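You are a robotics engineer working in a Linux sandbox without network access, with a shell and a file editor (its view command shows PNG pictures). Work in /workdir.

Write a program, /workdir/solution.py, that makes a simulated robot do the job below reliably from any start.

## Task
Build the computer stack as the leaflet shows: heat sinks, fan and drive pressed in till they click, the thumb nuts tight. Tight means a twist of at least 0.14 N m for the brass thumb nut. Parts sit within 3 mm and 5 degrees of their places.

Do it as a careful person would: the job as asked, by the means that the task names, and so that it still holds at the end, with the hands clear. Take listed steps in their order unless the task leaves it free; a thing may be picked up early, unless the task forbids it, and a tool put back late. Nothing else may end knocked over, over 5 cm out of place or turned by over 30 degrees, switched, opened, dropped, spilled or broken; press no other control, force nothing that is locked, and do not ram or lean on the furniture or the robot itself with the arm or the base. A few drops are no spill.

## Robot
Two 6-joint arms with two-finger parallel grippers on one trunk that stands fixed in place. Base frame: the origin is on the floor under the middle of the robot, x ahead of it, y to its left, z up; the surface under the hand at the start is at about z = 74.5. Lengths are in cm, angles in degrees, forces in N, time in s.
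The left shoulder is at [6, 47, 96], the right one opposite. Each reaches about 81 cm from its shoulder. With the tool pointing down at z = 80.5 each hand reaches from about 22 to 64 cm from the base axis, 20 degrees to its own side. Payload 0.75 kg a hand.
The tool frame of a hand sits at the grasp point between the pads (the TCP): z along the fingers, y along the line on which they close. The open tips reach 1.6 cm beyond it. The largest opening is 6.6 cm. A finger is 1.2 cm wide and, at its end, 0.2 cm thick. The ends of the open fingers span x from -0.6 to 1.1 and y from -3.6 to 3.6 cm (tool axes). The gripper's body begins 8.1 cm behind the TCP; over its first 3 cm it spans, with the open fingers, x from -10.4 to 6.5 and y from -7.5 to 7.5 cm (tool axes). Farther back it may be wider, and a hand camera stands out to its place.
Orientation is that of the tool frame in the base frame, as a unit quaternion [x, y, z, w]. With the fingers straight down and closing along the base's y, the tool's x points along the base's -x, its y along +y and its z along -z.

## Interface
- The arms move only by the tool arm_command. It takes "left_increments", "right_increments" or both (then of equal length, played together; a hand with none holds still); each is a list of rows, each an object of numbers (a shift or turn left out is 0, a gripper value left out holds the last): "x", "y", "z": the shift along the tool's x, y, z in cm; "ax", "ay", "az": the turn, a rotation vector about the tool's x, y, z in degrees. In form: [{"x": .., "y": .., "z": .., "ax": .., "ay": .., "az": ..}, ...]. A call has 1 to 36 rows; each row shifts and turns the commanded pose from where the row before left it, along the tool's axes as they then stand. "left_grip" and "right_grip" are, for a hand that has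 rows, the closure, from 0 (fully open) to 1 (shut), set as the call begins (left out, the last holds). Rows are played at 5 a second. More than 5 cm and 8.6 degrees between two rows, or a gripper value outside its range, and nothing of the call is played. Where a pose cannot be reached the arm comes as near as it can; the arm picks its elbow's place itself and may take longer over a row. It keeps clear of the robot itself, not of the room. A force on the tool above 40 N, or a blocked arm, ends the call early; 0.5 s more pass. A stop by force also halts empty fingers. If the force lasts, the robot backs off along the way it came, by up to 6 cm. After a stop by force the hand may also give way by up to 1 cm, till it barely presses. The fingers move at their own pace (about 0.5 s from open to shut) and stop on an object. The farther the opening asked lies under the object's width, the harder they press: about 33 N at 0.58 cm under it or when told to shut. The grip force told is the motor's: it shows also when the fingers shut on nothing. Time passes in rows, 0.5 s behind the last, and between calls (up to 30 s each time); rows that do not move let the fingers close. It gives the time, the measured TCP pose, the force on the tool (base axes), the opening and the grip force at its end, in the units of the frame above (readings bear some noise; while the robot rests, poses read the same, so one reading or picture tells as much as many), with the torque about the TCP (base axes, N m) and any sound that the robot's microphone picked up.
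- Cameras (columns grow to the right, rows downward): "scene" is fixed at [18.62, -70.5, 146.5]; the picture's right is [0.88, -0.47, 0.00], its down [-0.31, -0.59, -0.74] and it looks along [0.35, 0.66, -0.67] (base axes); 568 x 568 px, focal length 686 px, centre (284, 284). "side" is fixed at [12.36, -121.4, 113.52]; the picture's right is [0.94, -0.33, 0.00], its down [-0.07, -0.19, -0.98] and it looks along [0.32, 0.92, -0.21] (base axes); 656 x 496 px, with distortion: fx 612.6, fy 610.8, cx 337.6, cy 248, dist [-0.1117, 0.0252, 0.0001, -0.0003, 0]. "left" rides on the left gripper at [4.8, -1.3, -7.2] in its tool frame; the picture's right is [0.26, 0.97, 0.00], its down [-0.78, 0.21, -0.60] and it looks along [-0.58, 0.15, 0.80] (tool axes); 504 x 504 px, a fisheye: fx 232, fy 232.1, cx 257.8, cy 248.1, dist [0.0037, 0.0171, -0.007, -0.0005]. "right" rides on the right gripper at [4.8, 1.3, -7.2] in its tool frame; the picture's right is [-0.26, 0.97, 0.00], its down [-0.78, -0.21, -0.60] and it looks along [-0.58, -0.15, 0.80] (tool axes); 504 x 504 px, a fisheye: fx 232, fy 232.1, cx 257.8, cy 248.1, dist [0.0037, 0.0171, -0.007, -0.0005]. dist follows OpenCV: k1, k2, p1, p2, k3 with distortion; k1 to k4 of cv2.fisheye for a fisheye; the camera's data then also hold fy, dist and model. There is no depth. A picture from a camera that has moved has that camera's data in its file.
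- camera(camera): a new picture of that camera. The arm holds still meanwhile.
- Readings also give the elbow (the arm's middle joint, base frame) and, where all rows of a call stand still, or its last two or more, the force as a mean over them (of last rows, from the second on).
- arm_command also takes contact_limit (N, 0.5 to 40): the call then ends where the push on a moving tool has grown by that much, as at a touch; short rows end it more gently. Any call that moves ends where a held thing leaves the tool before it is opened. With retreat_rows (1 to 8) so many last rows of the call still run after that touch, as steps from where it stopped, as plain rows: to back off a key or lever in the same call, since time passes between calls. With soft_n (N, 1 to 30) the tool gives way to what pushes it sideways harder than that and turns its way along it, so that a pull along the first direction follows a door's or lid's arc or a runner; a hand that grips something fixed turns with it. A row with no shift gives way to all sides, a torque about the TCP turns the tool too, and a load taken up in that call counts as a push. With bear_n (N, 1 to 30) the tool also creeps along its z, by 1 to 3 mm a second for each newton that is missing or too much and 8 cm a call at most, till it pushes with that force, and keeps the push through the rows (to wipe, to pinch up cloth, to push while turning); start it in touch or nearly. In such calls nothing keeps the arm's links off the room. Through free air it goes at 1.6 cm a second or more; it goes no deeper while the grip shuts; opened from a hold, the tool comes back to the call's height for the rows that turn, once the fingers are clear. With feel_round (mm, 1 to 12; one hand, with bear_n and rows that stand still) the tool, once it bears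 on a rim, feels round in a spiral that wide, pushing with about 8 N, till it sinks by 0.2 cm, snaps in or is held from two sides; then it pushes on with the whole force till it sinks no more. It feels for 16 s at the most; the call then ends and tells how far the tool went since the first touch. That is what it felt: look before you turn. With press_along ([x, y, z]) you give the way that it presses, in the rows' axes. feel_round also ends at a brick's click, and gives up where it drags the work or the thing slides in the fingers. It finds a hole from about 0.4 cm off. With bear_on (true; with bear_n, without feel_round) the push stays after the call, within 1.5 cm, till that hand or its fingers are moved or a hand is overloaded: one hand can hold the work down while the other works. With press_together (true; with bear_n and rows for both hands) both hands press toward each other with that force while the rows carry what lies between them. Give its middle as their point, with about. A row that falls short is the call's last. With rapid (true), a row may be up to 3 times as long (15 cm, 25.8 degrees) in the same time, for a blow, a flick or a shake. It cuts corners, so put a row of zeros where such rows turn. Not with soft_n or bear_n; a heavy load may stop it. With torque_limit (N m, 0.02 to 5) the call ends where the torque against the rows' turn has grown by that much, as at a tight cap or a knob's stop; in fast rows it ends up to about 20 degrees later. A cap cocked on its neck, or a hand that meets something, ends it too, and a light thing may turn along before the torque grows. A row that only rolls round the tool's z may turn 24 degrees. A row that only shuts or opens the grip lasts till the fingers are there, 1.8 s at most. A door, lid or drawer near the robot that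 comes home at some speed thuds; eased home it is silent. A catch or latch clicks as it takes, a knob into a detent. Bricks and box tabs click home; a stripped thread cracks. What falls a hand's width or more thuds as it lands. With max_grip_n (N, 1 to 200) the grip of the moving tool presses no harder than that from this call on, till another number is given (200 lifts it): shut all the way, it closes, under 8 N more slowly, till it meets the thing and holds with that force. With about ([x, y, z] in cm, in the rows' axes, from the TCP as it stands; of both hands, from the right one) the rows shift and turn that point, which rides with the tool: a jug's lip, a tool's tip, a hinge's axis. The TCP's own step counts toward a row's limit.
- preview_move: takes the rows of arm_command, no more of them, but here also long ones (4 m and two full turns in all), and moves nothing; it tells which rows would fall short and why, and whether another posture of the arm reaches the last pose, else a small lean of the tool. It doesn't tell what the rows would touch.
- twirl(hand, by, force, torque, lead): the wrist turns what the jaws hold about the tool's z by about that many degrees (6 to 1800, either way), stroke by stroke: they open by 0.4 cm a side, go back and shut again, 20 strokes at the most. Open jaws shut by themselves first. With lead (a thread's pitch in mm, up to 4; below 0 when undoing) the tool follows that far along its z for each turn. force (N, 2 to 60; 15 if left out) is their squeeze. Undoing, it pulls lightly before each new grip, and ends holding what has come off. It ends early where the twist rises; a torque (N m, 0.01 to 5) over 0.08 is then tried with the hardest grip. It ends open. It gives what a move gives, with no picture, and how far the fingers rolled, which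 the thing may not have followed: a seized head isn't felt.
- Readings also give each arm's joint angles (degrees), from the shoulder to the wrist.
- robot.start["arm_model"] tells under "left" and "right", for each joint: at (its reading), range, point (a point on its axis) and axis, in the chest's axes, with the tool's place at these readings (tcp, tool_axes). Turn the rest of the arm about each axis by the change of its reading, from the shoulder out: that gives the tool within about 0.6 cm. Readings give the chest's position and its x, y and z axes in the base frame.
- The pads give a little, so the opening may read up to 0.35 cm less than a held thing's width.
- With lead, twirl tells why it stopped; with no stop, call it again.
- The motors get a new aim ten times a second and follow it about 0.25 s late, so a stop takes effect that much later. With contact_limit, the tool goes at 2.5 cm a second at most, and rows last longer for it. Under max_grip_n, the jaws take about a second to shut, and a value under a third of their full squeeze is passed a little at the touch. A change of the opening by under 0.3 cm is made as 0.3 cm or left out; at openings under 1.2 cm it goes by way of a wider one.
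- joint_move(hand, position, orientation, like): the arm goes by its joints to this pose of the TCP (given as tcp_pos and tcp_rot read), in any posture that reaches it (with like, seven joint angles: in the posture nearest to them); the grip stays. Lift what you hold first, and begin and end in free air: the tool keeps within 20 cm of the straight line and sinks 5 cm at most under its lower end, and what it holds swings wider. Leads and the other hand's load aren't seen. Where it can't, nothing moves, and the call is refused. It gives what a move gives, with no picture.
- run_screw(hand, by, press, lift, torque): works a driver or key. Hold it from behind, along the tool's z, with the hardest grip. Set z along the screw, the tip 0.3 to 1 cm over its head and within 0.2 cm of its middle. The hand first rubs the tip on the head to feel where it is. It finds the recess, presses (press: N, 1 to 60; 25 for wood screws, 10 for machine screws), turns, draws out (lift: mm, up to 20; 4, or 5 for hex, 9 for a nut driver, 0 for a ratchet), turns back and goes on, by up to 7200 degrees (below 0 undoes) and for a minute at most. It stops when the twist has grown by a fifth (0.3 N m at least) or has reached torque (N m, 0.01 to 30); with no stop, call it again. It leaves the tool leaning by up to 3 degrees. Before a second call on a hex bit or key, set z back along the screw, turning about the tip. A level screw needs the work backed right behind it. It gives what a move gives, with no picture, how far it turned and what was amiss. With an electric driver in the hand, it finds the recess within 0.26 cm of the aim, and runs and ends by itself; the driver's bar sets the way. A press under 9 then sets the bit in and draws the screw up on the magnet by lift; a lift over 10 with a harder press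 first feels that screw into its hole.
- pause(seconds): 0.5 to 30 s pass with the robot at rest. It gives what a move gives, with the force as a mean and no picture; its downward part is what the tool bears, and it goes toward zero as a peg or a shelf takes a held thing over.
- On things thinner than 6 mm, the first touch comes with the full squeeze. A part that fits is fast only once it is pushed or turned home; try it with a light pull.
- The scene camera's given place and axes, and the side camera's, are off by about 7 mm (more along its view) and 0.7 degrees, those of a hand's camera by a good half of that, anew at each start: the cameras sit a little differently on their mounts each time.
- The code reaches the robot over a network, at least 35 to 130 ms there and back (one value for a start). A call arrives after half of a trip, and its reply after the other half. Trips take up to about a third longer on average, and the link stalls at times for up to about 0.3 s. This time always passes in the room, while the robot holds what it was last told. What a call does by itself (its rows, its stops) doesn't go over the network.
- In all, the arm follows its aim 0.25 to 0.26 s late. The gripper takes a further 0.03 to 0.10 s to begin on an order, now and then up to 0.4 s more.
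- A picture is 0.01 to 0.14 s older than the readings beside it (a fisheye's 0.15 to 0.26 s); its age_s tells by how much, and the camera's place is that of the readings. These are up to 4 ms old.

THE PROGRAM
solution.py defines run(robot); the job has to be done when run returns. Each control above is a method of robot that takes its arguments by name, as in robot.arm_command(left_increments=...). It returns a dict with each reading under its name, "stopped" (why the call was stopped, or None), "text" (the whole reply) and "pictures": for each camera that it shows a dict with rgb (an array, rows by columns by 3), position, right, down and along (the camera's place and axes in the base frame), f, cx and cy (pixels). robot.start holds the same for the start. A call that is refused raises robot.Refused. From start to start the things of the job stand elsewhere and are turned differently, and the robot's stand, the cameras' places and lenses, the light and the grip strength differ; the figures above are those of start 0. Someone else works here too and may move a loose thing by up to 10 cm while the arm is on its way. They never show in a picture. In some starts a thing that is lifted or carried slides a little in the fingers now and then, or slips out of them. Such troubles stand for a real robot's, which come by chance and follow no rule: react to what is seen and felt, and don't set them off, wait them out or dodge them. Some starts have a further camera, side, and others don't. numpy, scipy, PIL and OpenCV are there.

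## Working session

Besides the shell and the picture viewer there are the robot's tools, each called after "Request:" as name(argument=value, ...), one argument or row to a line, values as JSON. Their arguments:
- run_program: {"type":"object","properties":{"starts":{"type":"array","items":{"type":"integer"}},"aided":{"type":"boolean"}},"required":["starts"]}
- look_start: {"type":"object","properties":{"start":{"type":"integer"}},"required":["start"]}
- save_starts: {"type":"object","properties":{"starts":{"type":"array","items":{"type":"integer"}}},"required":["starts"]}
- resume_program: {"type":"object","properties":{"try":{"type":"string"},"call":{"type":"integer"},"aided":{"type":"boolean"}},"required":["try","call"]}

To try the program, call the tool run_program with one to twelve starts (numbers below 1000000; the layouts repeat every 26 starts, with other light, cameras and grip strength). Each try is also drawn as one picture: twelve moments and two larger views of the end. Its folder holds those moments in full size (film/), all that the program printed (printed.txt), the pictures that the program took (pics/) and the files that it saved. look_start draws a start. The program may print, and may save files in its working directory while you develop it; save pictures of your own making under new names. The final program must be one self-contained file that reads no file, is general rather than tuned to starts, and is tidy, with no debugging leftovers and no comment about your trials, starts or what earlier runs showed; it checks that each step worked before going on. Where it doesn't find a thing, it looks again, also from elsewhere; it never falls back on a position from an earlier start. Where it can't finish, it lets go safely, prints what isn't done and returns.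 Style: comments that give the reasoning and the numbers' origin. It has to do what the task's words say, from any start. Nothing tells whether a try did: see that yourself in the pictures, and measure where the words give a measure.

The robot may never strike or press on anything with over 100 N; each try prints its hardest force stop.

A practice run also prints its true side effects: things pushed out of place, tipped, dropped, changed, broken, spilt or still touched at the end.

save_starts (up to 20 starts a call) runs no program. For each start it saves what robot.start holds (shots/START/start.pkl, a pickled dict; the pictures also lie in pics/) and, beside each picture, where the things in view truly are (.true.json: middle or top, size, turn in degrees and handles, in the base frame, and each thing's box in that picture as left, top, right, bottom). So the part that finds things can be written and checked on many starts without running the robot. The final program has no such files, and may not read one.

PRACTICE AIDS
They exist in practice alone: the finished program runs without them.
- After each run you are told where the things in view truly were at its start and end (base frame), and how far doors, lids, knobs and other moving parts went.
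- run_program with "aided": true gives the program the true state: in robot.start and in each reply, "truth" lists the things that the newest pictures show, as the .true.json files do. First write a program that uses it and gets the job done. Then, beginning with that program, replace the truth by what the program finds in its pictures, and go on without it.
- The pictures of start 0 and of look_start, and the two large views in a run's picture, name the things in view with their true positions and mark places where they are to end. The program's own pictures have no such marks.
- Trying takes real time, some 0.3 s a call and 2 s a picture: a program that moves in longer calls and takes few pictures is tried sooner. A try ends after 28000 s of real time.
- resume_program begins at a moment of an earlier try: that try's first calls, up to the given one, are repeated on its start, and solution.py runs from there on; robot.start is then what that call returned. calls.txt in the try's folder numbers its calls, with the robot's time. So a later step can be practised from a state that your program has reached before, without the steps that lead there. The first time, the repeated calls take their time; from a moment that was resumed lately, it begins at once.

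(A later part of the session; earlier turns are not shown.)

```bash
cd /workdir && cat src/i_hands.py src/h_plan.py
```

```text
# ---------------------------------------------------------------------------
# Looking, taking and setting down
# ---------------------------------------------------------------------------

# Places of the TCP from which the cameras see all of the work place past the fingers:
# x, y and the lean. At 21.5 cm over the table a picture covers 28 x 55 cm.
LOOKOUTS = {
    "left": [(35, 10, 0), (35, 37, 0), (45, 34, 0), (55, 36, 10), (55, 12, 16), (44, 10, 0)],
    "right": [(35, -8, 0), (35, -26, 0), (45, -22, 0), (55, -25, 14), (53, -8, 18)]}
LOOKOUT_HEIGHT = 96.0
PARKING = {"left": (24, 44, 100), "right": (24, -38, 100)}


class Hands:
    """The two arms, working one at a time in the scene."""

    def __init__(self, robot):
        self.link = Link(robot)
        self.arms = [Arm(self.link, hand) for hand in ("left", "right")]
        self.builder, self.active = self.arms[0], None
        self.scene = Scene(self.arms)
        self.rounds = 0
        self.hints = {}   # for a kind, the place round which a missing one should be sought

    def wake(self):
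        """Finds where each camera sits by its own fingers, against the bare table."""
        for arm in self.arms:
            arm.synchronise()
            self.park(arm)
        for arm in self.arms[::-1]:
            self.take_turn(arm)
            for x, y, lean in LOOKOUTS[arm.hand]:
                self.travel(arm, pose(tool_rotation(0, lean), (x, y, LOOKOUT_HEIGHT)))
                fit = Fit(Picture(self.link.shot(arm.hand)), finger_model(arm.opening),
                          inverse(arm.mount), spread(0.45, 0.3)).search()
                NOTE("track", "fingers", fit, True)  #DEV
                if fit.support > 0.6:
                    arm.mount = inverse(fit.pose)
                    break

    def park(self, arm):
        self.travel(arm, pose(DOWN, PARKING[arm.hand]))

    def take_turn(self, arm):
        if self.active not in (arm, None):
            self.park(self.active)
        self.active = arm

    def look(self, arm):
        return View(arm, self.link.shot(arm.hand))

    def look_at(self, place, yaw=0, height=13):
        """A view of a place from above, with the hand turned by yaw from its usual way."""
        arm = self.builder
        if length((place - arm.shoulder)[:2]) > UPRIGHT_REACH + 6:
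            arm = min(self.arms, key=lambda arm: length(place - arm.shoulder))
        yaw += heading(place - arm.shoulder)
        self.take_turn(arm)
        self.travel(arm, pose(tool_rotation(yaw), (*place[:2], TABLE + height)
                              + about_z(yaw) @ (2, 0, 0)), FULL_OPENING)
        return self.look(arm)

    def survey(self):
        """Looks over the whole work place, each time from slightly different places."""
        aside = about_z(137 * self.rounds) @ (3.0 * (self.rounds > 0), 0, 0)
        self.rounds += 1
        views = []
        for arm in sorted(self.arms, key=lambda arm: arm is not self.active):
            self.take_turn(arm)
            for x, y, lean in LOOKOUTS[arm.hand]:
                place = np.minimum((x, y, LOOKOUT_HEIGHT) + aside, (55, 99, 99))
                self.travel(arm, pose(tool_rotation(0, lean), place), FULL_OPENING)
                views.append(self.look(arm))
        self.scene.take_in(views)

    def follow_hints(self):
        """Searches round the places where things have gone missing. The hands must be empty."""
        while self.hints:
            kind, place = self.hints.popitem()
            for yaw in (0, 110, -110):
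                if self.scene.lacks(kind):
                    self.scene.update(self.look_at(place, yaw, height=17), search=True)

    def find(self, kind):
        """A loose thing of this kind, the one that is taken most easily."""
        def effort(thing):
            grasp = best_grasp(self.scene, thing) if kind.count > 1 else None
            return 10 * (thing.misses + thing.setbacks) + (grasp.cost if grasp else 100)

        self.follow_hints()
        for _ in range(3):
            things = [thing for thing in self.scene.all_of(kind) if thing.misses < 2]
            if things:
                return min(things, key=effort)
            self.survey()
        raise Trouble(f"no {kind.name} can be seen")

    def travel(self, arm, target, opening=None):
        """Goes up as far as needed, across and down. A load is carried low."""
        start = arm.tool
        if self.scene.floor is None:
            height = LOOKOUT_HEIGHT - 1
        else:
            obstacles = Obstacles(self.scene)
            points = np.vstack([hand_points(arm.opening), hand_points(opening or arm.opening),
                                load_points(arm.load)])
            # A spacer that someone has moved, or a frame gone missing, may stand anywhere.
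            unseen = (FRAME if self.scene.lacks(FRAME) else LONG_SPACER).size[2] + 0.5
            tools = [start] + [arm.forward(joints)[0] for _, joints
                               in arm.path(arm.joints, arm.within_reach(target), 1.5)]
            height = max(max(obstacles.safe_height(tool, points),
                             TABLE + unseen - (points @ tool[2, :3]).min()) for tool in tools)
        stops = [at_height(where, height) for where in (start, target)
                 if where[2, 3] < height - 0.2]
        if opening and opening > arm.opening + 0.3 and start[2, 3] < height - 0.2:
            self.go(arm, stops.pop(0))
        self.go(arm, *stops, target, opening=opening)

    def go(self, arm, *targets, **how):
        """A move that must neither be stopped nor lose the load."""
        done = arm.move(*targets, **how)
        if arm.load and arm.opening < arm.load.width - 0.5:
            kind, arm.load = arm.load.kind, None
            self.hints[kind] = arm.tool[:3, 3]
            self.recover(arm)
            raise Trouble(f"the {kind.name} slipped out of the fingers")
        if not done:
            self.recover(arm)
            raise Trouble("the arm was stopped")

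    def recover(self, arm):
        """Rises straight up after a stop."""
        arm.move(shift(z=max(87 - arm.tool[2, 3], 1)) @ arm.tool, step=2.0, learn=0)
        arm.synchronise()

    def settle(self, arm, target, tolerance):
        """Comes down to a target in free air until the tool stands closely over it."""
        corners = np.vstack([(PAD_X, 0, TIP), load_points(arm.load)])
        for tries, above in enumerate((0.3, 0, 0, 0, 0)):
            self.go(arm, shift(z=above) @ target, step=1.0, learn=0.6)
            misses = apply(arm.tool, corners) - apply(target, corners)
            if not above and np.linalg.norm(misses[:, :2], axis=1).max() < tolerance:
                break
        NOTE("settle", tries, np.linalg.norm(misses[:, :2], axis=1).max(), misses[0])  #DEV

    def plan_grasp(self, thing, keep_out, place=None, near=None):
        """The best grasp. Where there is none, a neighbour that is in the way is moved first."""
        scene = self.scene
        grasp = best_grasp(scene, thing, keep_out, near=near, place=place)
        if grasp:
            return grasp
        thing.setbacks += 1
        for other in sorted(scene.all_of(MAIN, *SMALL_PARTS),
                            key=lambda other: length(other.middle - thing.middle))[:5]:
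            freed = other is not thing and best_grasp(scene, thing, but=[other], place=place)
            if freed and best_grasp(scene, other):
                self.relay(other, keep_out | lane(freed))
                raise Trouble(f"the {other.kind.name} was in the way")
        raise Trouble(f"the {thing.kind.name} can't be reached")

    def approach(self, thing, keep_out, place):
        """Hovers over a thing and looks at it closely. Returns the grasp."""
        grasp = self.plan_grasp(thing, keep_out, place)
        for _ in range(3):
            arm, planned = grasp.arm, grasp.tool
            self.take_turn(arm)
            hover = Obstacles(self.scene).safe_height(planned, hand_points(FULL_OPENING))
            self.travel(arm, at_height(planned, max(hover, planned[2, 3] + 3)), FULL_OPENING)
            if not self.scene.confirm(self.look(arm), thing):
                self.hints[thing.kind] = thing.middle
                raise Trouble(f"the {thing.kind.name} isn't where it was")
            # The same grasp is kept if it is nearly as good, as it was just measured in it.
            grasp = self.plan_grasp(thing, keep_out, place, near=planned)
            if grasp.arm is arm and turn_between(planned, grasp.tool) < 20:
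                return grasp
        raise Trouble(f"no grasp of the {thing.kind.name} holds good on a closer look")

    def pick(self, thing, keep_out=NOWHERE, place=None):
        """Takes a thing and lifts it clear. Returns the arm that holds it."""
        grasp, kind = self.approach(thing, keep_out, place), thing.kind
        arm, up = grasp.arm, thing.pose[:3, 2] if kind is MAIN else UP
        NOTE("grasp", arm.hand, kind.name, thing.middle, grasp.cost, angle_between(grasp.tool[:3, 2], -UP))  #DEV
        if kind in (ADDON, PANEL):
            self.settle(arm, shift(z=0.4 + BOARD - GRIP_HEIGHT[kind]) @ grasp.tool, 0.1)
        else:
            top = 1.0 if thing.lying else kind.size[2] - GRIP_HEIGHT[kind]
            over = shift(*up * (top + 0.4)) @ grasp.tool
            self.go(arm, at_height(over, arm.tool[2, 3]), opening=grasp.opening, learn=0.6)
            self.go(arm, over, step=1.5, learn=0.6)
        # Friction may hold the arm 0.6 cm short. If it stays high, a finger stands on the thing.
        for lower in (0, 0.2, 0.4):
            self.go(arm, shift(z=-lower) @ grasp.tool, step=0.6, learn=0)
            down = arm.tool[2, 3] - grasp.tool[2, 3] < 0.2
            if down:
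                break
        before = arm.tool  #DEV
        if down:
            arm.grip(0)
        NOTE("closed", arm.opening, grasp.width, to_twist(inverse(before) @ arm.tool), down)  #DEV
        if not (down and 0.5 * grasp.width < arm.opening < grasp.width + 0.5):
            arm.grip(grasp.opening)
            thing.setbacks += 1
            self.recover(arm)
            raise Trouble(f"the fingers missed the {kind.name}")
        self.scene.map.remove(thing)
        arm.load = Load(thing, inverse(arm.tool) @ thing.pose, arm.opening)
        self.go(arm, shift(z=2.5) @ grasp.tool, step=1.2, learn=0)
        arm.load.inspect(self.look(arm))
        if kind is MAIN:
            # It may have been leaning on a part, and hiding it.
            self.hints |= {other: thing.middle for other in SMALL_PARTS if self.scene.lacks(other)}
        return arm

    def release(self, arm, opening, rise):
        """Takes the load off the arm's springs, opens the fingers and rises."""
        arm.move(arm.tool, learn=0)
        load, arm.load = arm.load, None
        where = arm.tool
        arm.grip(min(opening, FULL_OPENING))
        arm.move(shift(z=rise) @ where, step=1.5, learn=0)
        return load and where @ load.pose

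    def set_down(self, arm, keep_out=NOWHERE):
        """Stands the held thing on free table where the building arm can take it."""
        scene, load, seen = self.scene, arm.load, None
        for _ in range(3):
            spot = best_resting_place(scene, arm, keep_out) or best_resting_place(scene, arm)
            if spot is None:
                raise Trouble(f"there is no room to set the {load.kind.name} down")
            place = spot.tool @ load.pose
            if seen is not None and length((place - seen)[:3, 3]) < 3:
                break
            self.travel(arm, shift(z=3.6) @ spot.tool)
            view, seen = self.look(arm), place
            load.inspect(view)
            scene.update(view, search=True, reach=24)
        NOTE("rest", arm.hand, load.kind.name, place[:3, 3], spot.cost)  #DEV
        self.travel(arm, shift(z=3.6) @ spot.tool)
        self.go(arm, shift(z=0.6) @ spot.tool, step=1.5, learn=0.6)
        self.go(arm, shift(z=-0.05) @ spot.tool, step=0.3, learn=0)
        where = self.release(arm, spot.opening, 3.5)
        thing = Thing(load.kind, load.model, pose(about_z(heading(where[:3, 0])),
                                                  (*where[:2, 3], TABLE)), True)
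        scene.map.add(thing, spread([0.4, 0.4, 0.02], [0.2, 0.2, 6]))

    def relay(self, thing, keep_out):
        self.set_down(self.pick(thing, keep_out), keep_out)
# ---------------------------------------------------------------------------
# Planning: grasps, free places and ways that touch nothing
# ---------------------------------------------------------------------------

# The left arm builds, because the boards wait on its side. With the fingers straight down
# it can work, and hover over the posts, up to this distance from its shoulder.
UPRIGHT_REACH = 57.0

# How high above a part's underside the fingers' ends take it. They stay above the sockets'
# rims (0.5 and 0.4 cm) and reach 0.5 cm below the long boards.
GRIP_HEIGHT = {MAIN: 0.95, ADDON: -0.5, PANEL: -0.45, FAN: 0.62, DRIVE: 0.62, LARGE_SINK: 0.85,
               SMALL_SINK: 0.75, LONG_SPACER: 1.9, SHORT_SPACER: 1.2, NUT: 0.5}
PLAY = 1.2   # how much wider than a thing the fingers open round it
OVER_POSTS = POST_TOP + 1.3   # the height at which a part's underside passes over the frame
NOWHERE = np.zeros(GRID.shape[:2], bool)


def hand_points(opening):
    """Points on the fingers and on the gripper's body, in the tool's axes."""
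    depth, along, across = np.meshgrid([0, 0.3, 0.6, 1, 1.5, 2, 2.6, 3.3, 4, 4.8, 5.6, 6.5],
                                       np.linspace(0, 1, 8), np.linspace(0, 1, 4))
    finger = np.stack([-0.12 - 0.365 * depth + along * (0.97 + 0.565 * depth),
                       opening / 2 + 0.1 * depth + across * (0.24 + 0.33 * depth),
                       TIP - depth], -1).reshape(-1, 3)
    body = np.stack(np.meshgrid(np.linspace(-10.4, 6.5, 12), np.linspace(-7.5, 7.5, 11),
                                [-8.1, -12, -16]), -1).reshape(-1, 3)
    outside = (body[:, 2] > -9) | (np.abs(body[:, 0] + 1.95) > 8)
    return np.vstack([finger, finger * (1, -1, 1), body[outside]])


def load_points(load):
    """Points on a held thing, in the tool's axes."""
    if load is None:
        return np.zeros((0, 3))
    shares = np.stack(np.meshgrid(*[np.linspace(-0.5, 0.5, 9)] * 2, [0, 1]), -1).reshape(-1, 3)
    return apply(load.pose, shares * load.kind.size)


def footprint(thing):
    return raise_heights(np.zeros(NOWHERE.shape, np.float32), thing.model, thing.pose) > 0


def distances(mask):
    """For each cell, the distance to the nearest one of a mask."""
    return cv2.distanceTransform((~mask).astype(np.uint8), cv2.DIST_L2, 5) * CELL


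class Obstacles:
    """The height of everything on the table, widened by a near, a fair and a good margin."""

    MARGINS, COSTS = (0.25, 0.5, 1.25), (40, 4, 1.5)

    def __init__(self, scene, but=(), also=()):
        self.heights = scene.floor.heights.copy()
        for thing in but:
            if not thing.on_table:
                # What a thing rests on, the rack or the peg plate, isn't in the way of its grasp.
                self.heights[(distances(footprint(thing)) < 2.5) & (self.heights < 2)] = 0
        for thing in [*scene.map.things, *also]:
            if thing not in but:
                raise_heights(self.heights, thing.model, thing.pose)
        self.layers = np.dstack([cv2.dilate(self.heights, disc(margin / CELL))
                                 for margin in self.MARGINS])

    def cost(self, tool, points):
        points = apply(tool, points)
        depths = (at_cells(self.layers, points) + TABLE - points[:, 2:]).max(0)
        return np.clip(depths / 0.3 + 0.3, 0, 1) @ self.COSTS

    def safe_height(self, tool, points):
        """The TCP's height at which the points pass 1 cm over everything."""
        points = apply(tool, points)
        return tool[2, 3] + 1.0 + (at_cells(self.layers, points)[:, 2] + TABLE - points[:, 2]).max()

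    def spots(self, kind, builder, keep_out):
        """Free places for a part, 1.5 cm apart, with a cost for crowded and for far ones."""
        room = np.minimum(distances(self.heights > 0), distances(keep_out) + 1.5)
        room = room[::6, ::6].ravel() - length(kind.size[:2]) / 2
        spots = GRID[::6, ::6].reshape(-1, 2)
        reach = np.linalg.norm(spots - builder.shoulder[:2], axis=1)
        costs = 1.5 * np.maximum(3.5 - room, 0) + np.where(reach < UPRIGHT_REACH - 1, 0, reach / 3)
        usable = (room > (0.6 if kind in BOARDS else 1.2)) & (reach > 28) & (reach < 66)
        return spots[usable], costs[usable]


class Option:
    """A pose for an arm's tool, the width between its fingers there, and its cost."""

    def __init__(self, arm, tool, width, cost):
        self.arm, self.tool, self.width, self.cost = arm, tool, width, cost

    @property
    def opening(self):
        return min(self.width + PLAY, FULL_OPENING)


def best_option(options, obstacles, limit=30, sequel=None):
    """The cheapest option, with the costs of its clearance, posture and sequel; or None.

    Those three costs together must stay under the limit.
    """
    best = None
    for option in sorted(options, key=lambda option: option.cost):
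        allowed = min(limit, best.cost - option.cost) if best else limit
        if allowed <= 0:
            break
        if option.arm.reaches(option.tool):
            more = obstacles.cost(option.tool, hand_points(option.opening))
            if more < allowed:
                more += option.arm.strain(option.tool)
            if more < allowed and sequel:
                more += sequel(option)
            if more < allowed:
                option.cost += more
                best = option
    return best


def pinch(stance, yaw, lean=0.0, side=0.0):
    """The tool's pose with the middle between the fingers' ends at a stance's origin."""
    rotation = tool_rotation(yaw, lean, side)
    # A leaning pad meets an upright side a little behind its end.
    return stance @ pose(rotation, -rotation @ (PAD_X, 0, TIP) + (
        about_z(yaw) @ (0.3 * np.sin(lean * DEG), 0, 0)))


def board_grasps(thing, builder):
    stance = thing.pose @ shift(z=GRIP_HEIGHT[thing.kind])
    if thing.kind is MAIN:
        # The board lies too flat for its edges, so it is taken by its middle port.
        for yaw, lean, side in product((0, 180), range(-32, 33, 8), range(-20, 21, 5)):
            tool = pinch(stance @ shift(-0.85, -2.1), yaw, lean, side)
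            yield Option(builder, tool, 1.6, (abs(lean) + 3 * abs(side)) / 8
                         + angle_between(tool[:3, 2], -UP) / 20)
    else:
        for yaw, lean, side in product((0, 180), range(-16, 17, 4), (0, -2.5, 2.5, -5, 5)):
            yield Option(builder, pinch(stance, yaw, lean, side), thing.kind.size[1],
                         (abs(lean) + 3 * abs(side)) / 4)


def part_grasps(thing, arms, spots, spot_costs):
    """Upright grasps of the building arm are the cheapest; all others go by way of a spot."""
    kind = thing.kind
    if thing.lying:
        # Taken with the camera's side up and set down with it low, a tube comes to stand.
        stance = pose(about_z(heading(thing.pose[:3, 2])), thing.middle - 0.15 * UP)
        for arm, yaw, lean in product(arms, (0, 180), (-35, -30, 55, 60)):
            yield Option(arm, pinch(stance, yaw, lean), kind.size[0], 8 + (lean > 0) + lean / 100)
        return
    for arm, lean in product(arms, (0, -10, *range(8, 51, 6))):
        # The part is set down with the lean with which it was taken, which adds to the reach.
        near = np.linalg.norm(spots - arm.shoulder[:2], axis=1) < (
            ARM_LENGTH - 2 + HAND_LENGTH * np.sin(abs(lean) * DEG))
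        detour = 6 + abs(lean) / 10 + spot_costs[near].min(initial=40)
        height = max(GRIP_HEIGHT[kind], 0.25 + 0.5 * np.sin(abs(lean) * DEG))
        for yaw in range(0, 360, 15):
            askew = abs(wrap(yaw, 90)) if kind.period else 0
            width = np.abs(about_z(yaw)[:2, 1]) @ kind.size[:2] if kind.period else kind.size[0]
            tool = pinch(thing.pose @ shift(z=height), yaw, lean)
            if arm is arms[0] and lean == askew == 0:
                # The wrist is to spin a nut, so that is taken near the wrist's axis.
                yield Option(arm, tool @ shift((PAD_X - 0.08) * (kind is NUT)), width, 0)
            elif askew < (20 if kind is DRIVE else 40):
                yield Option(arm, tool, width, detour + askew / 4)


def favour(options, near):
    """Adds a cost for turning away from the pose near, if one is given."""
    for option in options:
        if near is not None:
            # The trace of the turn between them is 1 + 2 cos of its angle.
            option.cost += 8 * ((near[:3, :3] * option.tool[:3, :3]).sum() < 2.9)
        yield option


def best_grasp(scene, thing, keep_out=NOWHERE, but=(), also=(), near=None, place=None):
    """The best way to take a thing, or None. Other things may be thought away, or added.

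    If it is to go to a place in the frame, a grasp must also let the hand get there.
    """
    def seating(grasp):
        load = Load(thing, inverse(grasp.tool) @ thing.pose, grasp.width)
        if grasp.arm is not arms[0] or not load.sits_well:
            return 0
        seat = best_seat(grasp.arm, load, frames[0], place, obstacles)
        return min(seat.cost / 10, 5) if seat else np.inf

    arms, obstacles = scene.map.arms, Obstacles(scene, (thing, *but), also)
    frames = scene.all_of(FRAME) if place and thing.kind.period else []
    if thing.kind in BOARDS:
        options = board_grasps(thing, arms[0])
    else:
        options = part_grasps(thing, arms, *obstacles.spots(thing.kind, arms[0], keep_out))
    return best_option(favour(options, near), obstacles, sequel=frames and seating)


def best_resting_place(scene, arm, keep_out=NOWHERE):
    """The best way to set the held thing upright on free table, or None."""
    load, obstacles, arm_at = arm.load, Obstacles(scene), arm.tool[:2, 3]
    turned = [pose(about_z(yaw)) @ inverse(load.pose) for yaw in range(0, 360, 30)]
    spots = zip(*obstacles.spots(load.kind, scene.map.arms[0], keep_out))
    return best_option((Option(arm, shift(*spot, TABLE) @ tool, arm.opening,
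                               cost + length(spot - arm_at) / 15)
                        for spot, cost in spots for tool in turned), obstacles)


def best_seat(arm, load, frame, place, obstacles):
    """The best pose of the tool that puts its load at a place in the frame, or None."""
    options = []
    for yaw in range(0, 360, load.kind.period or 15):
        tool = frame.pose @ pose(about_z(yaw), place) @ inverse(load.pose)
        # The camera should hang over the frame's middle, from where it sees most of it.
        aside = angle_between(tool[:3, 0] * (1, 1, 0), (frame.middle - tool[:3, 3]) * (1, 1, 0))
        option = Option(arm, tool, load.width - 0.3, aside / 60 * (load.kind not in BOARDS))
        option.seat = pose(about_z(yaw), place)
        if arm.reaches(shift(z=OVER_POSTS - place[2]) @ tool):
            options.append(option)
    return best_option(options, obstacles, 200)


def presses(arm, frame, kind, place):
    """The tool's poses with the fingers' ends on the top of a part in its place."""
    top = frame.pose @ shift(*place) @ shift(z=kind.size[2])
    stance, opening, yaws = top, 0.0, range(0, 360, 15)
    if kind is SMALL_SINK:
        # Its socket lies beyond the studs, so the main board would tip. The other finger
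        # holds that down by the large sink, which is 4.2 cm away and 0.2 cm higher.
        stance = top @ pose(turn((0, 3.8 * DEG, 0))) @ shift(-2.1, 0.1)
        opening, yaws = 4.0, (-90, 90)
    for yaw in yaws:
        tool = pinch(stance, yaw)
        yield Option(arm, tool, opening - PLAY, angle_between(tool[:3, 0], arm.tool[:3, 0]) / 60)


def out_of_reach(where, builder):
    """How far the farthest post of a frame at this pose lies beyond the upright reach."""
    posts = apply(where, [(x, y, 0) for x, y in POSTS])
    return np.linalg.norm(posts[:, :2] - builder.shoulder[:2], axis=1).max() - UPRIGHT_REACH


def finished_stack(where):
    """The room that the stack will take at this pose, with 0.5 cm to spare."""
    stack = Thing(FRAME, Model(), where, True)
    stack.model.block(0, 0, 0, PLATE_TOP, 8.0, 4.7)
    stack.model.block(0, 0, 0, PANEL_LEVEL + 1.5, 7.1, 3.6)
    return stack


def lane(grasp):
    """The table over which the hand, in this grasp, is lower than the finished stack."""
    points = apply(grasp.tool, hand_points(grasp.opening))
    low = points[points[:, 2] < TABLE + PANEL_LEVEL + 2]
    return fill_hull(np.zeros(NOWHERE.shape, np.uint8), cells(low)) > 0


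def pulled(where, post, way):
    """The frame's pose after a post has been pulled some way.

    Friction acts some 7 cm from the frame's middle, so it swings in behind the post.
    """
    for step in np.tile(way / 5, (5, 1)):
        lever = where[:3, :3] @ (*post, 0)
        spin = turn(np.cross(lever, step) / (7.0 ** 2 + lever @ lever))
        where = pose(spin @ where[:3, :3], where[:3, 3] + lever + step - spin @ lever)
    return where


def in_lanes(where, gaps):
    """Whether the stack would stand in a lane. gaps holds the cells' distances from them."""
    outline = [(x, y, 0) for x in np.linspace(-7.1, 7.1, 9) for y in (-3.6, 0, 3.6)]
    return at_cells(gaps, apply(where, outline)).min() < 1.5


class Pull:
    """A straight pull on one post, until the frame is within reach and out of the lanes."""

    PLATE = np.array([(-7.5, -4.2, 0), (7.5, -4.2, 0), (7.5, 4.2, 0), (-7.5, 4.2, 0)])

    def __init__(self, frame, post, grasp, direction, gaps):
        self.grasp, self.end, self.way = grasp, frame.pose, np.zeros(3)
        self.swept, self.parts, self.cost = np.zeros(NOWHERE.shape, np.uint8), [], np.inf
        for gone in range(1, 27):
            self.end, self.way = pulled(self.end, post, direction), direction * gone
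            # The farther it goes, the less sure its turn is.
            margin = np.sign(self.PLATE) * min(0.25 * gone, 1.2)
            fill_hull(self.swept, cells(apply(self.end, self.PLATE + margin)))
            if out_of_reach(self.end, grasp.arm) < -0.8 and not in_lanes(self.end, gaps):
                self.cost = grasp.cost + gone / 2
                break
        self.swept = self.swept > 0


def plan_pull(scene, frame, gaps):
    """The best pull, with the parts that lie in its way; or None."""
    builder, pulls = scene.map.arms[0], []
    others = [(thing, footprint(thing)) for thing in scene.map.things if thing is not frame]
    fixed = (scene.floor.heights > 0) & ~grown(footprint(frame), 0.5 / CELL)
    for post in POSTS:
        rest = Thing(FRAME, Model(), frame.pose)
        rest.model.solids = frame.model.solids[(frame.model.solids[:, :2] != post).any(1)
                                               | (frame.model.solids[:, 3] < POST_TOP - 0.5)]
        obstacles = Obstacles(scene, [frame], [rest])
        # The post is taken as low as the parts on it allow, so that the frame doesn't tip.
        level = at_cells(obstacles.heights, apply(frame.pose, (*post, 0))) + 1.0
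        stance = frame.pose @ shift(*post, level)
        grasp = best_option([Option(builder, pinch(stance, yaw, lean), 0.55, lean / 8)
                             for yaw in range(0, 360, 15) for lean in range(0, 36, 5)], obstacles)
        inward = heading(builder.shoulder - frame.middle)
        for swerve in range(-100, 101, 10) if grasp and level < POST_TOP - 0.3 else ():
            pull = Pull(frame, post, grasp, about_z(inward + swerve)[:, 0], gaps)
            pull.parts = [thing for thing, cover in others if (cover & pull.swept).any()]
            pull.cost += 10 * np.count_nonzero(fixed & pull.swept) * CELL ** 2 + sum(
                {MAIN: 15, ADDON: 500, PANEL: 500}.get(thing.kind, 6) for thing in pull.parts)
            pulls.append(pull)
    return min((pull for pull in pulls if pull.cost < np.inf), key=lambda pull: pull.cost,
               default=None)
```

```bash
cd /workdir && cat src/doc.txt src/a_geometry.py src/d_arm.py
```

```text
"""Builds the computer stack as the leaflet shows it.

The hand cameras map the table. Edge models of the parts, fitted to the pictures,
give the parts' poses and at the same time the errors of the arms. The left arm
pulls the frame within its reach and builds; parts that lie too far off are first
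set down nearer. Each part is measured in the fingers before it goes in.
"""
from itertools import product

import cv2
import numpy as np
from scipy import ndimage
from scipy.linalg import block_diag
from scipy.spatial.transform import Rotation

# ---------------------------------------------------------------------------
# Poses: 4 x 4 matrices, lengths in cm
# ---------------------------------------------------------------------------

DEG = np.pi / 180
UP = np.array([0.0, 0.0, 1.0])


def turn(vector):
    """The rotation matrix of a rotation vector in radians."""
    return cv2.Rodrigues(np.asarray(vector, float))[0]


def turn_vector(rotation):
    return Rotation.from_matrix(rotation).as_rotvec()


def about_z(degrees):
    return turn([0, 0, degrees * DEG])


def pose(rotation=np.eye(3), place=(0, 0, 0)):
    matrix = np.eye(4)
    matrix[:3, :3] = rotation
    matrix[:3, 3] = place
    return matrix


def shift(x=0.0, y=0.0, z=0.0):
    return pose(place=(x, y, z))


def inverse(matrix):
    return pose(matrix[:3, :3].T, -matrix[:3, :3].T @ matrix[:3, 3])


def squared_up(matrix):
    """The same pose with the rounding errors taken out of its rotation."""
    return pose(Rotation.from_matrix(matrix[:3, :3]).as_matrix(), matrix[:3, 3])


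def apply(matrix, points):
    return np.asarray(points, float) @ matrix[:3, :3].T + matrix[:3, 3]


def from_twist(twist):
    """A pose from three shifts and a rotation vector."""
    return pose(turn(twist[3:]), twist[:3])


def to_twist(matrix):
    return np.r_[matrix[:3, 3], turn_vector(matrix[:3, :3])]


def spread(shifts, turns):
    """A twist's covariance from deviations in cm and degrees (each one number or three)."""
    return np.diag(np.r_[np.broadcast_to(shifts, 3), np.broadcast_to(turns, 3) * DEG] ** 2)


def in_own_axes(doubt, where):
    """A covariance given in the base's axes, in those of a pose."""
    both = block_diag(where[:3, :3], where[:3, :3])
    return both.T @ doubt @ both


def unit(vectors):
    vectors = np.asarray(vectors, float)
    return vectors / (np.linalg.norm(vectors, axis=-1, keepdims=True) + 1e-12)


def length(vector):
    return float(np.linalg.norm(vector))


def wrap(degrees, period=360):
    return (degrees + period / 2) % period - period / 2


def heading(vector):
    return float(np.arctan2(vector[1], vector[0]) / DEG)


def angle_between(a, b):
    return float(np.arccos(np.clip(unit(a) @ unit(b), -1, 1)) / DEG)


def turn_between(a, b):
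    """The angle in degrees by which two poses are turned against each other."""
    return length(turn_vector(a[:3, :3].T @ b[:3, :3])) / DEG


def swing(a, b):
    """The shortest rotation that takes direction a to direction b."""
    return turn(unit(np.cross(a, b)) * angle_between(a, b) * DEG)
# ---------------------------------------------------------------------------
# The arms
# ---------------------------------------------------------------------------

TABLE = 74.5
DOWN = np.diag([-1.0, 1.0, -1.0])
REAL_JOINTS = [0, 1, 3, 4, 5, 6]   # the readings list a third joint that is fixed
HAND_LENGTH = 20.0                 # from the wrist's centre to the TCP
ARM_LENGTH = 59.3                  # to the wrist's centre, with the elbow still bent by 24 degrees

# Measured on the arm: how far each joint trails its command while it moves, how far
# gravity bends it per cm of lever, and how stiff it is (N cm per radian).
TRAIL = np.array([0.12, 0.78, 0.45, 0.15, 0.23, 0.2]) * DEG
SAG = np.array([0, 0.022, 0.014, 0, 0, 0]) * DEG
STIFFNESS = np.array([117, 630, 540, 30, 100, 30]) / DEG


def tool_rotation(yaw, lean=0.0, side=0.0):
    """Fingers down and turned by yaw. lean swings their tips away from the camera's side."""
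    return about_z(yaw) @ turn((0, -lean * DEG, 0)) @ turn((side * DEG, 0, 0)) @ DOWN


def at_height(where, z):
    return shift(z=z - where[2, 3]) @ where


class Trouble(Exception):
    """A step didn't work out, and may be tried again."""


class Link:
    """The connection to the robot. It keeps the newest readings and counts the snaps heard."""

    def __init__(self, robot):
        self.robot, self.start, self.readings = robot, robot.start, robot.start
        self.snaps = 0

    def call(self, name, **arguments):
        try:
            self.readings = getattr(self.robot, name)(**arguments)
        except self.robot.Refused as refusal:
            raise Trouble(f"the robot refused: {refusal}") from refusal
        self.snaps += any(sound in self.readings.get("heard", "") for sound in ("snap", "click"))
        NOTE("call", name, self.readings)  #DEV
        return self.readings

    def shot(self, camera):
        return self.robot.camera(camera=camera)["pictures"][camera]


class Arm:
    """One arm, steered in true poses.

    The true joint angles differ from their readings by constant offsets, which
    the map estimates from the pictures, along with the camera's mount.
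    """

    def __init__(self, link, hand):
        self.link, self.hand = link, hand
        model, chest = link.start["arm_model"][hand], link.start["chest position"]
        self.home = np.array(model["at"])[REAL_JOINTS] * DEG
        self.limits = np.array(model["range"])[REAL_JOINTS] * DEG
        self.points = np.array(model["point"])[REAL_JOINTS] + chest
        self.axes = unit(np.array(model["axis"])[REAL_JOINTS])
        self.home_tool = squared_up(pose(np.array(model["tool_axes"]).T,
                                         np.add(model["tcp"], chest)))
        self.shoulder = self.points[1]
        self.offsets = np.zeros(6)
        self.mount = inverse(self.read_pose()) @ Picture(link.start["pictures"][hand]).told
        self.command = self.read_pose()
        self.bias = np.zeros(6)
        self.load = None   # the thing in the fingers, with its pose in the tool's axes
        self.tint = None   # the table's colour as this arm's camera shows it

    def reading(self, name):
        return self.link.readings[f"{self.hand}_{name}"]

    def read_pose(self):
        return pose(Rotation.from_quat(self.reading("tcp_rot")).as_matrix(),
                    self.reading("tcp_pos"))

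    def forward(self, joints):
        """The tool's pose at these joint angles, and its 6 x 6 Jacobian."""
        moved, axes, points = np.eye(4), [], []
        for axis, point, angle in zip(self.axes, self.points, joints - self.home):
            axes.append(moved[:3, :3] @ axis)
            points.append(moved[:3, :3] @ point + moved[:3, 3])
            rotation = turn(axis * angle)
            moved = moved @ pose(rotation, point - rotation @ point)
        tool = moved @ self.home_tool
        return tool, np.c_[np.cross(axes, tool[:3, 3] - points), axes].T

    def solve(self, target, joints):
        """The joint angles nearest to the given ones that reach the target."""
        scale = np.repeat([1.0, HAND_LENGTH], 3)
        for _ in range(40):
            tool, jacobian = self.forward(joints)
            miss = scale * np.r_[target[:3, 3] - tool[:3, 3],
                                 turn_vector(target[:3, :3] @ tool[:3, :3].T)]
            if length(miss) < 1e-3:
                break
            jacobian = jacobian * scale[:, None]
            step = np.linalg.solve(jacobian.T @ jacobian + 0.05 * np.eye(6), jacobian.T @ miss)
            joints = joints + step * min(1, 0.35 / np.abs(step).max())
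            joints[2] = max(joints[2], 8 * DEG)
        return joints

    def posture(self, target):
        """The joint angles for a target, with the elbow up and the roll within its range."""
        toward = heading(target[:3, 3] - self.shoulder)
        joints = np.array([toward * self.axes[0, 2], 45, 55, 0, 70, 0]) * DEG
        tool, jacobian = self.forward(joints)
        aligned = swing(target[:3, 2], tool[:3, 2]) @ target[:3, :3]
        joints[5] = turn_vector(aligned @ tool[:3, :3].T) @ jacobian[3:, 5]
        joints = self.solve(target, joints)
        joints[5] = wrap(joints[5], 2 * np.pi)
        return joints

    def wrist(self, target):
        """The wrist's centre, from the shoulder, with the tool at the target."""
        return target[:3, 3] - HAND_LENGTH * target[:3, 2] - self.shoulder

    def reaches(self, target):
        return 24 < length(self.wrist(target)) < ARM_LENGTH

    def within_reach(self, target):
        """The target, drawn toward the shoulder at its own height if it is too far."""
        wrist = self.wrist(target)
        room = np.sqrt((ARM_LENGTH + 0.4) ** 2 - wrist[2] ** 2)
        return shift(*wrist[:2] * min(0, room / length(wrist[:2]) - 1)) @ target

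    def strain(self, target):
        """A cost for the posture. A straight wrist would make the forearm spin."""
        joints = self.posture(target)
        margins = np.minimum(joints - self.limits[:, 0], self.limits[:, 1] - joints) / DEG
        # The shoulder needs nearly all of its range for the farthest parts.
        if margins[1] < 0.5 or margins[5] < 10 or joints[4] < 12 * DEG or abs(joints[3]) > 95 * DEG:
            return np.inf
        return (abs(joints[3]) + 0.3 * abs(joints[5] - self.joints[5])) / 2 + (
            max(4 - margins[1], 0) + max(25 - joints[4] / DEG, 0) / 4)

    @property
    def joints(self):
        """The true joint angles. The pose's reading refines theirs, which are rounded."""
        joints = np.array(self.reading("joint angles"))[REAL_JOINTS] * DEG
        tool, jacobian = self.forward(joints)
        miss, slopes = self.read_pose()[:3, 3] - tool[:3, 3], jacobian[:3]
        fine = slopes.T @ np.linalg.solve(slopes @ slopes.T + 100 * np.eye(3), miss)
        return joints + fine + self.offsets

    @property
    def tool(self):
        return self.forward(self.joints)[0]

    @property
    def opening(self):
        return self.reading("grip_width")

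    def _aim(self, joints, direction, push):
        """The pose to command so that joints moving in this direction arrive and push."""
        jacobian = self.forward(joints)[1]
        lead = TRAIL * direction + SAG * jacobian[2] + self.bias
        return self.forward(joints - self.offsets + lead + push @ jacobian[:3] / STIFFNESS)[0]

    def _rows(self, aims):
        """Rows within the robot's limits (5 cm, 8.6 degrees) that pass through the aims."""
        rows = []
        for aim in aims:
            way = aim[:3, 3] - self.command[:3, 3]
            spin = turn_vector(self.command[:3, :3].T @ aim[:3, :3])
            count = int(max(length(way) / 4.9, length(spin) / (8.4 * DEG))) + 1
            for k in range(count):
                step = (self.command[:3, :3] @ turn(spin * k / count)).T @ way
                values = np.r_[step, spin / DEG] / count
                rows.append(dict(zip(("x", "y", "z", "ax", "ay", "az"), map(float, values))))
            self.command = aim
        return rows

    def _play(self, rows, opening=None, **settings):
        if opening is not None:
            settings[f"{self.hand}_grip"] = float(np.clip(1 - opening / FULL_OPENING, 0, 1))
        for first in range(0, len(rows), 36):
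            part = {f"{self.hand}_increments": rows[first:first + 36]}
            if self.link.call("arm_command", **part, **settings)["stopped"]:
                self.guess_command()
                return False
        return True

    def path(self, joints, target, step):
        """Joint angles along a straight line, at most step cm apart and ever closer at its end."""
        place, last = self.forward(joints)[0][:3, 3], self.posture(target)
        spin = np.abs(last - joints)[[0, 3, 5]].sum()
        count = int(1.5 * max(length(target[:3, 3] - place) / step, spin / (8 * DEG))) + 1
        for share in 1 - (1 - np.arange(1, count + 1) / count) ** 1.5:
            between = joints + share * (last - joints)
            passing = pose(self.forward(between)[0][:3, :3],
                           place + share * (target[:3, 3] - place))
            yield share, self.solve(self.within_reach(passing), between)

    def move(self, *targets, step=4.0, opening=None, push=0.0, learn=0.3):
        """Goes straight from target to target, and at the last pushes down with push N.

        Returns whether the robot played it all. What the joints miss at the end
        goes into the bias with the share learn, which must be 0 in touch.
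        """
        joints, aims = self.joints, []
        for target in targets:
            first = joints
            path = list(self.path(first, self.within_reach(target), step))
            for (share, following), (before, _) in zip(path, [(0, None)] + path):
                direction = np.tanh((following - joints) / (share - before) / (0.2 * DEG))
                joints = following
                force = push * share * (target is targets[-1])
                aims.append(self._aim(joints, direction, -UP * force))
        done = self._play(self._rows(aims) + [{"x": 0.0}], opening)
        NOTE("joints", self.hand, joints, self.joints, direction, self.forward(joints)[1][2], self.bias, push, learn, done)  #DEV
        if done:
            self.bias += learn * np.clip(joints - self.joints, -DEG, DEG)
        NOTE("move", self.hand, self.tool[:3, 3] - targets[-1][:3, 3], push, self.reading("force"), self.opening)  #DEV
        return done

    def grip(self, opening):
        self._play([{"x": 0.0}], opening)

    def roll(self, degrees, step, opening=None, feed=0.0, pivot=0.0, **settings):
        """Turns about the tool's axis, or about one pivot cm along its x from it.

        Without a pivot only the last joint moves. Returns whether it got there.
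        """
        count = int(np.ceil(abs(degrees) / step)) or 1
        self.command = self.command @ pose(about_z(degrees), (pivot, 0, feed)) @ shift(-pivot)
        rows = [{"az": float(degrees / count), "z": feed / count}] * count
        if pivot:
            settings["about"] = [pivot, 0.0, 0.0]
        # The fingers get 0.6 s to open first.
        return self._play([{"x": 0.0}] * 3 * (opening is not None) + rows, opening, **settings)

    def guess_command(self):
        """Takes the commanded pose for the one that would hold the arm where it is."""
        self.command = self._aim(self.joints, 0, np.zeros(3))

    def synchronise(self):
        """Makes the commanded pose known again. To be used in free air."""
        self.guess_command()
        self.link.call("joint_move", hand=self.hand,
                       position=[float(value) for value in self.command[:3, 3]],
                       orientation=[float(value) for value in
                                    Rotation.from_matrix(self.command[:3, :3]).as_quat()])
```

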